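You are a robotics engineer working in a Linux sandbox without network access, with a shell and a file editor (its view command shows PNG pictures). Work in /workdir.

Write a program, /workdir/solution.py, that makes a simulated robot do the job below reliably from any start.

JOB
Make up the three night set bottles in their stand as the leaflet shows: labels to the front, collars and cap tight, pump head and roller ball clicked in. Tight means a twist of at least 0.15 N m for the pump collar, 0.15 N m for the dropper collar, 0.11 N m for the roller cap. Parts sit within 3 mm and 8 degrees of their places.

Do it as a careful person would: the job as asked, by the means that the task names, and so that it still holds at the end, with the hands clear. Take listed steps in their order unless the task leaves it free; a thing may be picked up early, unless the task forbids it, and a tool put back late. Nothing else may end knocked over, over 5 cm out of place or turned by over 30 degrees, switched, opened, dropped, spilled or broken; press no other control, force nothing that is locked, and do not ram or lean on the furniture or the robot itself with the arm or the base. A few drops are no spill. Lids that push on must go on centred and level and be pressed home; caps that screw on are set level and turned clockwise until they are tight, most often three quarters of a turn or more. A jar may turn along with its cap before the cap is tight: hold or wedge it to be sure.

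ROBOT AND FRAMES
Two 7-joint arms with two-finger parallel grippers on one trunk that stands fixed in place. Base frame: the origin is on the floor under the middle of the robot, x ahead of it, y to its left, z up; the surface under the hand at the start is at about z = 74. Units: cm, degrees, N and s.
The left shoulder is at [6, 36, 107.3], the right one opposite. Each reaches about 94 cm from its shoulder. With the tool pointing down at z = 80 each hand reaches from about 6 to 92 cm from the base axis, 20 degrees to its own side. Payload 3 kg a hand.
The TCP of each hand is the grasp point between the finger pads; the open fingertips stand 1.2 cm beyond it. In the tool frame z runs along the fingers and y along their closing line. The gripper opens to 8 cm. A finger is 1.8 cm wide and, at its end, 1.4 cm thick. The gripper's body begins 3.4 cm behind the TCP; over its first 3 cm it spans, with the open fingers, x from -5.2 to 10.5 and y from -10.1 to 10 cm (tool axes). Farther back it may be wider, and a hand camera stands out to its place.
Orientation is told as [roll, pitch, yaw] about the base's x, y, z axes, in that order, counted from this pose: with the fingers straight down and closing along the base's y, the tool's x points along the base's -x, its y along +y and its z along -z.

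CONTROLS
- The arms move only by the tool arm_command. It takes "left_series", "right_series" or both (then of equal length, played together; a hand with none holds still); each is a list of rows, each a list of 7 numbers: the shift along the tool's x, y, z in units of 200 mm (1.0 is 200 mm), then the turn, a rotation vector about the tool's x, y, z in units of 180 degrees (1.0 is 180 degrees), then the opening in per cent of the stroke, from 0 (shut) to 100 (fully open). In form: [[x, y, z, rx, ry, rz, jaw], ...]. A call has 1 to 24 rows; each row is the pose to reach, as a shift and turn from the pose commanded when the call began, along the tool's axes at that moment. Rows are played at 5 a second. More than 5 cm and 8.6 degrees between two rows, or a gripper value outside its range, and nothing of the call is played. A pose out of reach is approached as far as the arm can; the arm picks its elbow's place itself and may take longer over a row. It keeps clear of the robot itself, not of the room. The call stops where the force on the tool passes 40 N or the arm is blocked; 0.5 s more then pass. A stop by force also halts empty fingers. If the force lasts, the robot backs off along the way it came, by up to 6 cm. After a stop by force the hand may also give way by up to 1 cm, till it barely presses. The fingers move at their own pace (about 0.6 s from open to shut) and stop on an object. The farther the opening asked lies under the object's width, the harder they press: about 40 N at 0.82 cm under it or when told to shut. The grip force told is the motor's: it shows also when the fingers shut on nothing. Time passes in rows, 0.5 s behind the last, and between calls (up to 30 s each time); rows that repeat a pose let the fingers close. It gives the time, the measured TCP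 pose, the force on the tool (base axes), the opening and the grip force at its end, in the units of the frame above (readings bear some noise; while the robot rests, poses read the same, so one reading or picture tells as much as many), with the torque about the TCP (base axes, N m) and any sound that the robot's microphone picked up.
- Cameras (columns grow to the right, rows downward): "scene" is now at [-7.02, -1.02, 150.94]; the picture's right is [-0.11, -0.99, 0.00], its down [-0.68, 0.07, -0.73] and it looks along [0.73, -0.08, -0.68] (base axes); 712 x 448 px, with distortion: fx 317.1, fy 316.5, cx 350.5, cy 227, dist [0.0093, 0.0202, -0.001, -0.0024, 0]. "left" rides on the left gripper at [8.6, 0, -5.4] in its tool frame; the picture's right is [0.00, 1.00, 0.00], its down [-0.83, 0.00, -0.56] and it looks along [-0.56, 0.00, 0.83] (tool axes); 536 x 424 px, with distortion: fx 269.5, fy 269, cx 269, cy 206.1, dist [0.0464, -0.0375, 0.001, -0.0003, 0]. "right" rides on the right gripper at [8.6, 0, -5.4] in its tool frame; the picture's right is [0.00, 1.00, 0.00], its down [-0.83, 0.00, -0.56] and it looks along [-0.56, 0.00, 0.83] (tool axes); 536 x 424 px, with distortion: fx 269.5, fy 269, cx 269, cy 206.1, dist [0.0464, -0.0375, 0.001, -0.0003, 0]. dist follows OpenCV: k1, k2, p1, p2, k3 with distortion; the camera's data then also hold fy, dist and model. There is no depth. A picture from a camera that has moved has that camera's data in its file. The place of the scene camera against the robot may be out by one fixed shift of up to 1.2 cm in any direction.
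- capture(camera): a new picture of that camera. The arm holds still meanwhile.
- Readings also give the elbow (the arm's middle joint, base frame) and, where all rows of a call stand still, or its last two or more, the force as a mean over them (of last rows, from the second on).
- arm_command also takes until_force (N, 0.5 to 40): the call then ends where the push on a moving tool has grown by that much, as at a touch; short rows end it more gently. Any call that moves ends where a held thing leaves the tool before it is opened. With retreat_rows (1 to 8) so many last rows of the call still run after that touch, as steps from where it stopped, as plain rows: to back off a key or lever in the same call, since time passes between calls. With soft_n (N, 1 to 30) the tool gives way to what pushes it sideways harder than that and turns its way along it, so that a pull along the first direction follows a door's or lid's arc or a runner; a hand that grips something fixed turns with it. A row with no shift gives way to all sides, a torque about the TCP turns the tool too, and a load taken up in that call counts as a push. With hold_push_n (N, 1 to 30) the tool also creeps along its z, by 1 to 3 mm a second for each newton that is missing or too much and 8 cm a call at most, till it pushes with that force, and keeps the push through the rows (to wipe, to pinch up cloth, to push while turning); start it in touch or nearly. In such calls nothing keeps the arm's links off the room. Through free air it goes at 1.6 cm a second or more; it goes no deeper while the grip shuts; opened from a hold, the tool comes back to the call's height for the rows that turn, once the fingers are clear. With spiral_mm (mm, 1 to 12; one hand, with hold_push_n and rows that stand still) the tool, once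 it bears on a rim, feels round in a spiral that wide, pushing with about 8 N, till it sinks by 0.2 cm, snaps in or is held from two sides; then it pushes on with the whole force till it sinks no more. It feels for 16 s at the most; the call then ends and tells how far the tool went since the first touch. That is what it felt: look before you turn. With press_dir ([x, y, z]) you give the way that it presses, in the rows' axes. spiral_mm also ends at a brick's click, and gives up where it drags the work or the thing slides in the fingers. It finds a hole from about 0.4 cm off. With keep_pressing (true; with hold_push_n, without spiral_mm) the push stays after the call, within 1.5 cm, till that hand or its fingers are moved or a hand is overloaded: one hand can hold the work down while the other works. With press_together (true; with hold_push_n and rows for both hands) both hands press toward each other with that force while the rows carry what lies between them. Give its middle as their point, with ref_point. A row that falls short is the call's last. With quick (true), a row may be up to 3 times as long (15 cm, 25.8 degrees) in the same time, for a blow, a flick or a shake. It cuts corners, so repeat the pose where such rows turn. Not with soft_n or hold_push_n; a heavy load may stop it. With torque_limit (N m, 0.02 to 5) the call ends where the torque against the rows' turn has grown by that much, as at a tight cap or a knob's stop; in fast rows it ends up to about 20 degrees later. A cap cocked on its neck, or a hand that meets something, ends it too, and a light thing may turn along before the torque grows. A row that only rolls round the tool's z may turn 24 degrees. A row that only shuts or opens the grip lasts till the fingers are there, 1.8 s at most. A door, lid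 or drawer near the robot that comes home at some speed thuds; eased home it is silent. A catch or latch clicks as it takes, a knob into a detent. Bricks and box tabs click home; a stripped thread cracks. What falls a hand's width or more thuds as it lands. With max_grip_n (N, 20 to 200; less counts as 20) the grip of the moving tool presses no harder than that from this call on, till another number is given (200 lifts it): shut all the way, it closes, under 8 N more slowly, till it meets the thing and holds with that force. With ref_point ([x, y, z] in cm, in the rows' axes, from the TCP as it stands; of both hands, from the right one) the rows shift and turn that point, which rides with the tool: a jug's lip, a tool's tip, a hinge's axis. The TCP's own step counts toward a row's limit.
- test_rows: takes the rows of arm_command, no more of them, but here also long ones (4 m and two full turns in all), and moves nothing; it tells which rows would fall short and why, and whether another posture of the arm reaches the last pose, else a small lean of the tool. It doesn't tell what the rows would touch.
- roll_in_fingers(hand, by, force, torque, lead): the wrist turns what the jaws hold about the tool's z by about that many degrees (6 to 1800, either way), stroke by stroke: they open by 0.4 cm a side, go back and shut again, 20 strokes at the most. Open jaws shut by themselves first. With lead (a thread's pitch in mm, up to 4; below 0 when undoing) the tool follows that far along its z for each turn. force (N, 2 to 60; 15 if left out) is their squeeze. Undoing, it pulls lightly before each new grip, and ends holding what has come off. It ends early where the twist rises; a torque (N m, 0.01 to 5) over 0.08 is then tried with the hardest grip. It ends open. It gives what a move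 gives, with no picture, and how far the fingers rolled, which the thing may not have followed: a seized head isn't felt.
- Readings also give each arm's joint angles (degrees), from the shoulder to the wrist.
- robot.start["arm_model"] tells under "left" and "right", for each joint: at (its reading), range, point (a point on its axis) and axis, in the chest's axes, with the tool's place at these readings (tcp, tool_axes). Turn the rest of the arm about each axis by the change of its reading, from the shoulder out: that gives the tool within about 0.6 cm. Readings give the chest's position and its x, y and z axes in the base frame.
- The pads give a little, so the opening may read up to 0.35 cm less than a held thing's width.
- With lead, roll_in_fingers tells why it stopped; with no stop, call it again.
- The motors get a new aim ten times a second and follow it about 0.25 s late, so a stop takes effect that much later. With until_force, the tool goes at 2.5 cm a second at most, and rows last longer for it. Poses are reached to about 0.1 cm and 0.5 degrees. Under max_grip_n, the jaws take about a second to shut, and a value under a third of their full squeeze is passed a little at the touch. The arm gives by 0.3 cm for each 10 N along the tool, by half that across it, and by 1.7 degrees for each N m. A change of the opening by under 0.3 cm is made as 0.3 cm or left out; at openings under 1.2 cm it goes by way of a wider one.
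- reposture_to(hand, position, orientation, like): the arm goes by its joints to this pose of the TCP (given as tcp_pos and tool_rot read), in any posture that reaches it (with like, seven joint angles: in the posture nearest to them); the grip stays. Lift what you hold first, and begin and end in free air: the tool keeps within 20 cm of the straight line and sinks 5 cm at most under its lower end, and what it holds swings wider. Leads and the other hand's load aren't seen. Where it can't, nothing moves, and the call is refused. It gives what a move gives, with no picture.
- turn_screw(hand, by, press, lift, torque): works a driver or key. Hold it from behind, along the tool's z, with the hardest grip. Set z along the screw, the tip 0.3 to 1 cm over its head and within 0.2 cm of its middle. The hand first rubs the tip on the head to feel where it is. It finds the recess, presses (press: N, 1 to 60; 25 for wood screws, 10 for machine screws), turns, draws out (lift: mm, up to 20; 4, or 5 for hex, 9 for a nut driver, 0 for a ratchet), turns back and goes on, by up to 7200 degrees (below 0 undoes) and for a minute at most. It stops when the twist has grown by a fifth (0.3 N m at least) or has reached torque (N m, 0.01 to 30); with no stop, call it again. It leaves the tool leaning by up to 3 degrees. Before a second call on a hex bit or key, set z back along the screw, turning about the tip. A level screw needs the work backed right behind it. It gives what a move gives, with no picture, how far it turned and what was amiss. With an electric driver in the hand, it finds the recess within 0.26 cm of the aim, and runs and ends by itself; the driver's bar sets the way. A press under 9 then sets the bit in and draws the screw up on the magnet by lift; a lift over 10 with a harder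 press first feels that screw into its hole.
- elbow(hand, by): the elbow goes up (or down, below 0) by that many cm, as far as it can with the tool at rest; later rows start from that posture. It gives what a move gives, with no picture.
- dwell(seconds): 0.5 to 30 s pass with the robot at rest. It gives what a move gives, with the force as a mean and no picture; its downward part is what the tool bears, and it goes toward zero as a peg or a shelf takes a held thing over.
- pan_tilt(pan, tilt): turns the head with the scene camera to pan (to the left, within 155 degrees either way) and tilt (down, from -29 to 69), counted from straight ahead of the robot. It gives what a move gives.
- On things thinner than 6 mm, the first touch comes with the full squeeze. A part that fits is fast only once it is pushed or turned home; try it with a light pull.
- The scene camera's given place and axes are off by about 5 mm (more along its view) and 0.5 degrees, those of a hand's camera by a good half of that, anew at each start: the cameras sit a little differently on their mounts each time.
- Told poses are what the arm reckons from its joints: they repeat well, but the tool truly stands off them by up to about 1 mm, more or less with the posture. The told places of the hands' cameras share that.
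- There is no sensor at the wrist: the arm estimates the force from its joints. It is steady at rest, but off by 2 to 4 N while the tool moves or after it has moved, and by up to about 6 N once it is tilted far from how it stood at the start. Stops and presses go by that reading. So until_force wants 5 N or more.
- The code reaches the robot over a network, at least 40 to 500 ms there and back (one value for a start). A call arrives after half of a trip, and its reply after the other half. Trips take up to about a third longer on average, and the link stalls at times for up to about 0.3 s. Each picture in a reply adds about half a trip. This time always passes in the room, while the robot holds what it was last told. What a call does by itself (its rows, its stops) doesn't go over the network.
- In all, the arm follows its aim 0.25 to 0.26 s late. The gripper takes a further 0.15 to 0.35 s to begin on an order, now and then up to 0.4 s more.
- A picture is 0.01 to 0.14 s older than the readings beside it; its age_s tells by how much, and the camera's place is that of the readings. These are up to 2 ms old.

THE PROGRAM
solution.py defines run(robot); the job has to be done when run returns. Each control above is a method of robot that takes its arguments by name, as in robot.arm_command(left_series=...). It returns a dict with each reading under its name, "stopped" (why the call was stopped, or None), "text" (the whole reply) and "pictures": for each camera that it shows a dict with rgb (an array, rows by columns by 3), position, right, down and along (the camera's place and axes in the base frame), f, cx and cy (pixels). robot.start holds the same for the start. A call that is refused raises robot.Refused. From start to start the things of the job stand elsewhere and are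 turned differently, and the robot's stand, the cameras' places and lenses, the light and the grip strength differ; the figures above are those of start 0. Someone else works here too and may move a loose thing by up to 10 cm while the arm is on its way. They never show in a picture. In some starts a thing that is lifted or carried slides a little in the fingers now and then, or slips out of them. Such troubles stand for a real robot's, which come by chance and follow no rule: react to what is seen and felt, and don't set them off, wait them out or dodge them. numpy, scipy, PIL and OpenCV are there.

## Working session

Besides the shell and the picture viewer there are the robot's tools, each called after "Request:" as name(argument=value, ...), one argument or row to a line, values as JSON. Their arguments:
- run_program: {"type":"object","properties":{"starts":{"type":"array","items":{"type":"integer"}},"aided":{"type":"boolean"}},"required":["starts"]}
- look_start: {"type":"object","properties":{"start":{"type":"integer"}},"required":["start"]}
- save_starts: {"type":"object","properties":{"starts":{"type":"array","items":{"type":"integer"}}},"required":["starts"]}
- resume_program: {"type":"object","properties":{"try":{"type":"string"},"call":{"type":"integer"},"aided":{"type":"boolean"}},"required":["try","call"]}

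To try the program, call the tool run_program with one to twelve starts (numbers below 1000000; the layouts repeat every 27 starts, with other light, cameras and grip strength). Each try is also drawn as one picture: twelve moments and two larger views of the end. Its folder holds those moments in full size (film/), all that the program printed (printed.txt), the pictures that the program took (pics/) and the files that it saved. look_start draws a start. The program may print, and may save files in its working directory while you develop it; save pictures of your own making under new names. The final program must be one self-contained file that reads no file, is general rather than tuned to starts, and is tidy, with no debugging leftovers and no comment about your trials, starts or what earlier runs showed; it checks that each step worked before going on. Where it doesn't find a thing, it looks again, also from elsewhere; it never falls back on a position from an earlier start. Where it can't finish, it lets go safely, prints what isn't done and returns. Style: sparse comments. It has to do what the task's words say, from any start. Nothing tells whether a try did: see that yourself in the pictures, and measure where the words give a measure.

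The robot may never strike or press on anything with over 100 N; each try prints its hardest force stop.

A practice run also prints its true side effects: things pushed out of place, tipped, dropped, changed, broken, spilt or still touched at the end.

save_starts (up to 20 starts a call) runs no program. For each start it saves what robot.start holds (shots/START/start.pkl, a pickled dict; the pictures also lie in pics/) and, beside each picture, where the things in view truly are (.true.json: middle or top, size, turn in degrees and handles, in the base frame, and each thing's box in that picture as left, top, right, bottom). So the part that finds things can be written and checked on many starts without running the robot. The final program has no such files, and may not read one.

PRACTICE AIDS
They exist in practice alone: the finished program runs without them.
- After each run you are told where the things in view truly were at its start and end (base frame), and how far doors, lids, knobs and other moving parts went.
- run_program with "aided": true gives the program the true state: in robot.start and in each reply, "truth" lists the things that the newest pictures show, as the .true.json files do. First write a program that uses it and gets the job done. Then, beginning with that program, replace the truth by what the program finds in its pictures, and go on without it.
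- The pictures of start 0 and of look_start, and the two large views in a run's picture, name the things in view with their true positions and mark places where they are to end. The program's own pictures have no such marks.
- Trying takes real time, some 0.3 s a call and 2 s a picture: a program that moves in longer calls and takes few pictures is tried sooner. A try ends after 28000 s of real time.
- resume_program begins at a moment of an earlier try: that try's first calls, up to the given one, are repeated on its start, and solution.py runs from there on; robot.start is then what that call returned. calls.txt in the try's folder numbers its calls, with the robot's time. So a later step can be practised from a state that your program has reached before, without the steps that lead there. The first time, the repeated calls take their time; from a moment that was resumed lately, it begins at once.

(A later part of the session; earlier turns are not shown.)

```bash
cd /workdir; cat dev/bench.py dev/arm.py
```

```text
FOUND = 0.27
TRAYS = ("left tray", "right tray")
SEARCH_ORDER = (*BOTTLES, *CAPS, *HOLDERS, "pump head")


def bottle_of(name):
    return name if name in BOTTLES else bottle_of(PARTS[name].base)


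def length_below(name):
    return PARTS[name].entry if name in HOLDERS else 0.0


def grips_on(name):
    """The ways to hold a thing from above: from each side that suits the fingers, upright or leaning."""
    sides = (90, 180, 270, 0) if name in BOTTLES else (90,) if name in ROUND else (90, 270)
    for pitch in (0, -12, 12, -24, 24):
        for side in sides:
            for at in STAND_WALLS if name == "stand" else (0,):
                point = np.array([at, 0, PARTS[name].grip + 0.016 * abs(pitch)])
                yield Hold(name, Body(SHAPES[name], np.zeros(3), np.eye(3)), point, tool_axes(side, pitch))


class Bench:
    """Knows what stands where on the table, and takes the hands round it."""

    def __init__(self, robot):
        readings = dict(robot.start)
        self.arms = [Arm(robot, readings, side) for side in ("left", "right")]
        self.things, self.scores, self.last_seen, self.mounted = {}, {}, {}, []

    @property
    def stand(self):
        return self.things["stand"]

    @property
    def assembly(self):
        return [self.things[name] for name in ("stand", *self.mounted)]

    def tray_under(self, pos):
        for name in TRAYS:
            if (np.abs((pos - self.things[name].pos) @ self.things[name].axes)[:2] < TRAY_HALF).all():
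                return name
        return None

    def place_of(self, name):
        part = PARTS[name]
        at = BOTTLES[name][0] if name in BOTTLES else 0
        return Body(SHAPES[name], self.things[part.base].world((at, 0, part.seat)), self.stand.axes)

    def follow(self, name, body):
        """Notes a new pose of the stand or a tray; what it carries goes along."""
        old = self.things[name]
        riders = self.mounted if name == "stand" else [other for other, thing in self.things.items()
                                                       if other.endswith("holder") and self.tray_under(thing.pos) == name]
        motion = body.axes @ old.axes.T
        for thing in map(self.things.get, riders):
            thing.pos, thing.axes = body.pos + motion @ (thing.pos - old.pos), motion @ thing.axes
        self.things[name] = body

    def obstacles(self, arm, but=None, at=None):
        """All things but the one named, the one held and those that stand in line with the point at."""
        skipped = (but, arm.hold and arm.hold.name)
        return Obstacles([body for name, body in self.things.items() if name not in skipped
                          and (at is None or name in ("stand", *TRAYS) or apart(body.pos, at) > 1.5)], arm.level + TRAY_FLOOR)

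    def travel(self, arm, pos, axes):
        """Up, across as low as is clear of things, and down."""
        obstacles, start, start_axes = self.obstacles(arm), arm.pos, arm.axes
        swing = arm.wrist_yaw(pos, axes) - arm.yaw
        lean = rotvec(about_z(-swing) @ axes @ start_axes.T)
        steps = np.linspace(0, 1, 2 + int(apart(pos, start) + abs(swing) / 5))
        for height in np.arange(min(start[2], pos[2]), 108):
            first, last = (np.r_[p[:2], max(p[2], height)] for p in (start, pos))
            if all(obstacles.room(first + (last - first) * t, about_z(swing * t) @ turn(lean * t) @ start_axes,
                                  max(arm.gap, arm.opening), arm.hold) > (2.0 if arm.hold else 1.2) for t in steps):
                break
        if height > start[2]:
            arm.move(arm.drawn_in(first, start_axes), step=3)
        if height > pos[2]:
            arm.move(arm.drawn_in(last, axes), axes)
        arm.move(pos, axes, 3)

    def park(self, arm):
        home = np.array([46, 46 * arm.sign, 102])
        if np.linalg.norm(arm.pos - home) > 2:
            self.travel(arm, home, tool_axes())

    def give_way_to(self, arm):
        self.park(self.arms[arm.side == "left"])

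    def see(self, arm, point, distance, yaw, pitch=0.0):
        obstacles = self.obstacles(arm)
        for farther in range(0, 20, 2):
            pos, axes = arm.pose_to_see(point, distance + farther, yaw, pitch)
            if obstacles.room(pos, axes, max(arm.gap, arm.opening), arm.hold) > 2:
                break
        self.travel(arm, pos, axes)
        return arm.look()

    def best_turn(self, arm, hold, body, rise):
        """How much room and reach the hand has with the body held so, and the body at the turn where that is most."""
        obstacles = self.obstacles(arm, hold.name, body.pos)

        def ease(turned):
            pos, axes = hold.tool_pose(turned)
            reach = min(arm.reach(pos, axes), arm.reach(pos + rise * UP, axes))
            room = obstacles.room(pos, axes, PARTS[hold.name].width + 1.4)
            return (min(2.5 * room, reach / 2, arm.wrist_room(pos, axes) / 20, 1.0)
                    - max(1.5 - room, 0) / 8 - abs(arm.wrist_yaw(pos, axes)) / 1000)

        turns = [body.moved(spin=spin) for spin in (range(0, 360, 15) if hold.name in ROUND else [0])]
        return max(((ease(turned), turned) for turned in turns), key=lambda option: option[0])

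    def plan_grip(self, arm, name, goal):
        """The grip that suits both the thing's place and its goal: its ease, and the tool's pose."""
        options = []
        for hold in grips_on(name):
            ease, body = self.best_turn(arm, hold, self.things[name], 1 + length_below(name))
            ease = min(ease, self.best_turn(arm, hold, goal, PARTS[name].entry + 3)[0])
            pos, axes = hold.tool_pose(body)
            options.append((ease - 2 * abs(axes[2, 0]), pos, axes))
        return max(options, key=lambda option: option[0])

    def survey(self):
        for arm in self.arms:
            self.park(arm)
        self.find_in_scene()
        for arm, tray in zip(self.arms[::-1], TRAYS[::-1]):
            self.give_way_to(arm)
            centre = self.things[tray].pos
            views = self.views_round(arm, centre)
            calibrate_on_pads(arm, views[0])
            self.calibrate(arm)
            for view in views:
                view.mount(arm.mount)
            self.find_things(arm, centre, views)

    def find_in_scene(self):
        arm, middle, yaws = self.arms[0], np.array([70, 0, TABLE]), range(0, 180, 10)
        for pan in (None, 0, 20, -20):
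            if pan is not None:
                arm.call("pan_tilt", pan=pan, tilt=47)
            view = View(arm.call("capture", camera="scene")["pictures"]["scene"], np.zeros(6))
            trays = likely_places(SHAPES["tray"], [view], middle, 55, 1.5, yaws, 2)
            bodies = sorted(trays, key=lambda tray: -tray.pos[1]) + likely_places(SHAPES["stand"], [view], middle, 45, 1.0, yaws, 1)
            if len(bodies) == 3 and all(view.paint_score(body, np.zeros((1, 3))) > 0.35 for body in bodies):
                self.things.update(zip((*TRAYS, "stand"), bodies))
                return
        raise Trouble("the stand and the trays aren't in sight")

    def find_stand(self, arm):
        for distance, aside in ((26, 0), (36, 0), (36, 12), (36, -12)):
            view = self.see(arm, self.stand.pos + (0, aside, STAND_TOP), distance, 0)
            body, score = locate("stand", [view], self.stand.pos, 18, lambda _: arm.level)
            if score > FOUND:
                self.follow("stand", body)
                return view
        raise Trouble("the stand isn't in sight")

    def calibrate(self, arm):
        first = arm.mount
        for _ in range(3):
            views, top = [self.find_stand(arm)], self.stand.world((0, 0, STAND_TOP))
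            views += [self.see(arm, top, 20, yaw * arm.sign, pitch) for yaw, pitch in ((-75, 0), (40, -15))]
            if calibrate_on_stand(arm, views, self.stand) > 0.55:
                arm.level = self.stand.pos[2]
                return
            arm.mount = first
        raise Trouble(f"the {arm.side} camera can't be calibrated")

    def views_round(self, arm, centre):
        return [self.see(arm, centre + (0, aside * arm.sign, 1), distance, yaw * arm.sign)
                for aside, distance, yaw in ((-5, 34, 0), (0, 28, 50), (0, 28, -50))]

    def find_things(self, arm, centre, views):
        """Finds anew the trays and the loose parts that these views show."""
        for name in TRAYS:
            old = self.things[name]
            if apart(old.pos, centre) < 17:
                body, score = locate("tray", views, old.pos, 13, lambda _: arm.level)
                if score > FOUND:
                    self.follow(name, body.moved(spin=180 * (abs(wrap(body.yaw - old.yaw)) > 90)))
        loose = [name for name in SEARCH_ORDER if name not in self.mounted]
        for name in loose:
            if name in self.things and apart(self.things[name].pos, centre) < 14:
                self.lose(name)
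        for name in loose:
            taken = [body.pos for other, body in self.things.items() if other in SEARCH_ORDER and other != name]
            body, score = locate(name, views, centre, 20, lambda pos: arm.level + TRAY_FLOOR * bool(self.tray_under(pos)), taken)
            if score > (self.scores[name] if name in self.things else FOUND):
                self.things[name], self.scores[name] = body, score
                self.things.update({name + " holder": holder for holder in holder_of(name, body)})

    def lose(self, name):
        self.last_seen[name] = self.things.pop(name).pos
        if name in self.mounted:
            self.mounted.remove(name)

    def search(self, name):
        """Looks for a part where it was last, then all over the working place."""
        spots = [self.things[other].pos + (ahead, 0, 0) for ahead in (0, -12) for other in (*TRAYS, "stand")]
        if name in self.last_seen:
            spots.sort(key=lambda spot: apart(spot, self.last_seen[name]))
            spots.insert(0, np.r_[self.last_seen[name][:2], TABLE])
        for spot in spots:
            arm = max(self.arms, key=lambda arm: arm.reach(spot))
            self.give_way_to(arm)
            self.find_things(arm, spot, self.views_round(arm, spot))
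            if name in self.things:
                return
        raise Trouble(f"the {name} can't be found")

    def still_there(self, name, views):
        """Whether the views show the thing about where it was; its pose is left as it is."""
        body = self.things[name]
        others = self.assembly if name == "stand" else holder_of(name, body)
        return fit(body.moved(), views, 0.1, 0, 1, [other for other in others if other is not body]) > 0.35

    def measure(self, arm, name):
        """Measures a loose thing from close by; one that isn't there is marked as lost."""
        body = self.things[name]
        point = body.world((0, 0, PARTS[name].grip))
        views = [self.see(arm, point, 16, yaw * arm.sign) for yaw in (-45, 15)]
        refine(name, body, views)
        if likeness(body, views, holder_of(name, body)) < FOUND:
            self.lose(name)
            raise Trouble(f"the {name} is no longer where it was")

    def track_stand(self, views, pivot=(0, 0, 0), span=3):
        stand, riders = self.stand.moved(), self.assembly[1:]
        snap(stand, views, (0.4, 0.4, 0), 0.1, spins(span, 1.5), riders, pivot=pivot)
        if fit(stand, views, (0.3, 0.3, 0.05), 0, 2, riders) < 0.4:
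            return False
        self.follow("stand", stand)
        return True

    def inspect(self, arm, name):
        """Measures the stand at a part's place, and the bottle there with what is on it."""
        bottle = bottle_of(name)
        at, *_, height, _ = BOTTLES[bottle]
        for _ in range(3):
            point = self.stand.world((at, 0, height if bottle in self.mounted else STAND_TOP))
            views = [self.see(arm, point, 16, self.stand.yaw + 90 + 4 * at + aside * arm.sign) for aside in (-32, 32)]
            if self.track_stand(views):
                for other in self.mounted:
                    if bottle_of(other) == bottle:
                        fit(self.things[other], views, 0.08, 1, 1, self.assembly, reaches=(4, 3, 2, 2, 1.5))
                if bottle in self.mounted and name != bottle:
                    self.things[bottle].pos[2] = arm.level + POCKET_FLOOR
                return views
            self.find_stand(arm)
        raise Trouble("the stand can't be measured")

    def place_for_stand(self, view):
        """The nearest pose on bare table where the stand faces the robot and both arms reach its pockets."""
        trays = [self.things[name] for name in TRAYS]
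        outline = np.vstack([tray.world(tray.shape.points) for tray in trays])
        yaw = self.stand.yaw if abs(wrap(self.stand.yaw + 90)) < 30 else -90
        footprint, wood = grid((STAND_HALF[0] + 2, STAND_HALF[1] + 2.3, 0), 1), cv2.blur(view.paint("wood"), (7, 7))

        def free(body):
            if box_distance((outline - body.pos) @ body.axes, body.shape.bounds[None]).min() < 1.2:
                return False
            points = body.world(footprint)
            pixels = view.project(points)
            covered = np.any([thing.hides(points, view.eye, 0.8) for thing in (self.stand, *trays, *view.blockers)], 0)
            return np.mean(covered | view.inside(pixels) & (view.sample(wood, pixels[:, None])[:, 0] > 0.3)) > 0.97

        bodies = [Body(self.stand.shape, self.stand.pos + shift, about_z(yaw)) for shift in grid(((-18, 2), 12, 0), 1)]
        bodies.sort(key=lambda body: apart(body.pos, self.stand.pos) / 10 - min(self.reach_round(body), 4))
        return next(filter(free, bodies), None)

    def free_spot(self, arm, name):
        """An upright pose on a tray, in easy reach and away from the other things."""
        others = [body.pos for other, body in self.things.items() if other not in (name, *TRAYS)]
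        spots = np.vstack([self.things[tray].world(grid((10, 4.5, 0), 1.5)) for tray in TRAYS])
        spot = max(spots, key=lambda pos: min(*(apart(pos, other) for other in others), arm.reach(pos + 6 * UP) + 2, 9)
                   - apart(pos, self.things[name].pos) / 20)
        return Body(SHAPES[name], np.r_[spot[:2], arm.level + TRAY_FLOOR], self.stand.axes)

    def reach_round(self, stand):
        left, right = self.arms
        return min(arm.reach(stand.world((BOTTLES[name][0], 0, 10))) for arm, name in
                   ((left, "lotion bottle"), (left, "eye gel bottle"), (right, "serum bottle")))


class Trouble(Exception):
    pass


class Slipped(Trouble):
    pass


def tool_axes(yaw=0.0, pitch=0.0):
    return about_z(yaw) @ turn([0, pitch, 0]) @ TOOL_DOWN


def rotvec(matrix):
    return Rotation.from_matrix(matrix).as_rotvec(degrees=True)


class Hold:
    """How a gripped thing sits in the tool's frame."""

    def __init__(self, name, body, pos, axes):
        self.name, self.offset, self.axes = name, (body.pos - pos) @ axes, axes.T @ body.axes
        self.offset[1] *= name == "stand"

    def body(self, pos, axes):
        return Body(SHAPES[self.name], pos + axes @ self.offset, axes @ self.axes)

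    def tool_pose(self, body):
        axes = body.axes @ self.axes.T
        return body.pos - axes @ self.offset, axes


class Arm:
    def __init__(self, robot, readings, side):
        self.robot, self.readings, self.side = robot, readings, side
        self.sign = 1 if side == "left" else -1
        self.opening, self.hold, self.sounds = 8.0, None, ""
        self.mount, self.level = np.zeros(6), TABLE
        self.eye_in_tool = (readings["pictures"][side]["position"] - self.pos) @ self.axes
        model = readings["arm_model"][side]
        shoulder, elbow, wrist = np.array(model["point"])[[1, 3, 5]]
        self.shoulder = shoulder + readings["chest position"]
        self.span = np.linalg.norm(elbow - shoulder) + np.linalg.norm(wrist - elbow)
        hand, along = model["tcp"] - wrist, np.array(model["axis"][6])
        self.hand_length, self.hand_offset = abs(hand @ along), np.linalg.norm(np.cross(hand, along))

    pos = property(lambda self: np.array(self.readings[self.side + "_tcp_pos"], float))
    force = property(lambda self: np.array(self.readings[self.side + "_ft_force"], float))
    twist = property(lambda self: self.readings[self.side + "_ft_torque"][2])
    gap = property(lambda self: self.readings[self.side + "_finger_gap"])
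    yaw = property(lambda self: self.wrist_yaw(self.pos, self.axes))
    load = property(lambda self: self.hold.body(self.pos, self.axes))

    @property
    def axes(self):
        return Rotation.from_euler("xyz", self.readings[self.side + "_tool_rot"], degrees=True).as_matrix() @ TOOL_DOWN

    def middle_yaw(self, pos):
        return math.degrees(math.atan2(pos[1] - self.shoulder[1], pos[0] - self.shoulder[0])) - 45 * self.sign

    def wrist_yaw(self, pos, axes):
        """The tool's yaw, counted the way round that the wrist can get there."""
        middle = self.middle_yaw(pos)
        return middle + wrap(math.degrees(math.atan2(-axes[0, 1], axes[1, 1])) - middle)

    def wrist_room(self, pos, axes):
        return 145 - abs(self.wrist_yaw(pos, axes) - self.middle_yaw(pos))

    def reach(self, pos, axes=TOOL_DOWN):
        """How much farther the arm could stretch at this pose."""
        way = (pos - self.shoulder) @ axes - self.hand_length * UP
        return self.span - math.hypot(way[2], math.hypot(*way[:2]) - self.hand_offset)

    def drawn_in(self, pos, axes):
        return pos + unit((self.shoulder - pos) * (1, 1, 0)) * max(1.5 - self.reach(pos, axes), 0) * 1.1

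    def call(self, control, **arguments):
        try:
            reply = getattr(self.robot, control)(**arguments)
        except self.robot.Refused as refusal:
            raise Trouble(f"a call was refused: {refusal}") from refusal
        self.readings.update(reply)
        self.sounds += str(reply.get("heard") or "")
        if self.hold and self.gap < 0.3:
            name, self.hold = self.hold.name, None
            raise Slipped(f"the {name} slipped out of the fingers")
        return reply

    def play_rows(self, rows, **options):
        jaw = float(np.clip(self.opening / 0.08, 0, 100))
        return self.call("arm_command", **{self.side + "_series": [[*map(float, row), jaw] for row in rows]}, **options)

    def play(self, steps, **options):
        """Plays (shift, turn) steps given in base axes, counted from the pose last commanded."""
        axes = self.axes
        return self.play_rows([np.r_[shift @ axes / 20, spin @ axes / 180] for shift, spin in steps], **options)

    def stay(self, rows=2, **options):
        return self.play_rows(np.zeros((rows, 6)), **options)

    def roll(self, angle, step, **options):
        """Turns about the tool's own axis; clockwise from above where the angle is positive."""
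        n = math.ceil(abs(angle) / step + 0.01)
        return self.play_rows([(0, 0, 0, 0, 0, angle * (i + 1) / n / 180) for i in range(n)], **options)

    def shift(self, shift, step=1.0, **options):
        n = int(np.clip(math.ceil(np.linalg.norm(shift) / step), 1, 24))
        return self.play([(shift * (i + 1) / n, np.zeros(3)) for i in range(n)], **options)

    def move(self, pos, axes=None, step=4.0, **options):
        axes = self.axes if axes is None else axes
        shift, spin = pos - self.pos, rotvec(axes @ self.axes.T)
        swing = self.wrist_yaw(pos, axes) - self.yaw
        n = math.ceil(max(np.linalg.norm(shift) / step, max(np.linalg.norm(spin), abs(swing)) / 7.5) * 1.3 + 0.01)
        if n > 24:
            self.move(self.pos + shift / 2, about_z(swing / 2) @ self.axes, step, **options)
            return self.move(pos, axes, step, **options)
        t = np.arange(1, n + 1) / n
        t = t - 0.3 * np.sin(2 * np.pi * t) / (2 * np.pi)
        reply = self.play([(shift * k, spin * k) for k in t], **options)
        if reply["stopped"]:
            self.stay(3)
            raise Trouble(f"the {self.side} arm was stopped: {reply['stopped']}")

    def settle(self, pos, axes, point=np.zeros(3), within=0.03):
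        """Hops till a point of the tool stands where the pose wants it; the arm ignores smaller steps."""
        goal = pos + axes @ point
        for attempt in range(8):
            miss, spin = goal - self.pos - self.axes @ point, rotvec(axes @ self.axes.T)
            if np.linalg.norm(miss) > 1.5 or np.linalg.norm(spin) > 5:
                raise Trouble(f"the {self.side} arm doesn't get to its place")
            askew = np.linalg.norm(spin) > 0.5 and attempt < 3
            if np.linalg.norm(miss[:2]) < within + 0.004 * attempt and abs(miss[2]) < 0.12 and not askew:
                break
            spin = spin * askew
            shift = miss * (0.7 if np.linalg.norm(miss) < 0.15 else 1) - np.cross(np.radians(spin), self.axes @ point)
            self.play([(shift + 0.25 * UP, spin + UP * askew), (shift, spin)])

    def touch_down(self, z, force=6):
        """Lowers the tool to a little under z, or till it bears on something."""
        if self.pos[2] - z > 2 and self.shift(UP * (z + 1.2 - self.pos[2]), 0.3, until_force=force)["stopped"]:
            self.shift(0.2 * UP)
        for _ in range(4):
            if self.pos[2] < z - 0.25 or self.shift(UP * max(z - 0.5 - self.pos[2], -2.4), 0.1, until_force=force)["stopped"]:
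                break

    def ease(self):
        """Takes back a push that is left on the tool."""
        if self.force[2] > 6:
            self.shift(UP * (self.force[2] - 3) / 18, 0.3)

    def open(self, gap):
        self.opening, self.hold = min(gap, 8.0), None
        self.stay(3)

    def grip(self, force):
        self.opening = 0.0
        self.stay(4, max_grip_n=force)

    def fingers(self, shape):
        return [Body(SHAPES[shape], self.pos + self.axes[:, 1] * k * self.gap / 2, self.axes * (1, k, 1)) for k in (1, -1)]

    def look(self):
        picture = self.call("capture", camera=self.side)["pictures"][self.side]
        blockers = self.fingers("finger") + ([self.load] if self.hold else [])
        view = View(dict(picture, position=self.pos + self.axes @ self.eye_in_tool), self.mount, blockers)
        view.pads = self.fingers("pad")
        return view

    def pose_to_see(self, point, distance, yaw, pitch=0.0):
        axes = tool_axes(yaw, pitch)
        return self.drawn_in(point - axes @ (np.array([-0.45, 0, 0.893]) * distance + self.eye_in_tool), axes), axes


def box_distance(points, boxes):
    return np.linalg.norm(np.maximum(np.maximum(boxes[:, :1] - points, points - boxes[:, 1:]), 0), axis=2).min(0)


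class Obstacles:
    def __init__(self, bodies, floor):
        self.points = np.vstack([body.world(body.shape.surface) for body in bodies] + [np.zeros(3)])
        self.floor = floor

    def room(self, pos, axes, gap, hold=None):
        """The least distance from the hand, and from what it holds, to these things; at most 3 cm."""
        points = self.points[np.linalg.norm(self.points[:, :2] - pos[:2], axis=1) < 16]
        fingers = FINGER_BOXES + (0, gap / 2, 0)
        fingers[0, 1, 2] = 1.2
        boxes, local = np.vstack([fingers, PALM_BOXES]), (points - pos) @ axes
        local[:, 1] = np.abs(local[:, 1])
        distance = box_distance(local, boxes)
        if hold:
            body = hold.body(pos, axes)
            distance = np.minimum(distance, box_distance((points - body.pos) @ body.axes, body.shape.bounds[None]))
        lowest = pos[2] + (boxes * axes[2]).min(1).sum(1).min()
        return min(np.min(distance, initial=3.0), 10 * (lowest - self.floor))
```

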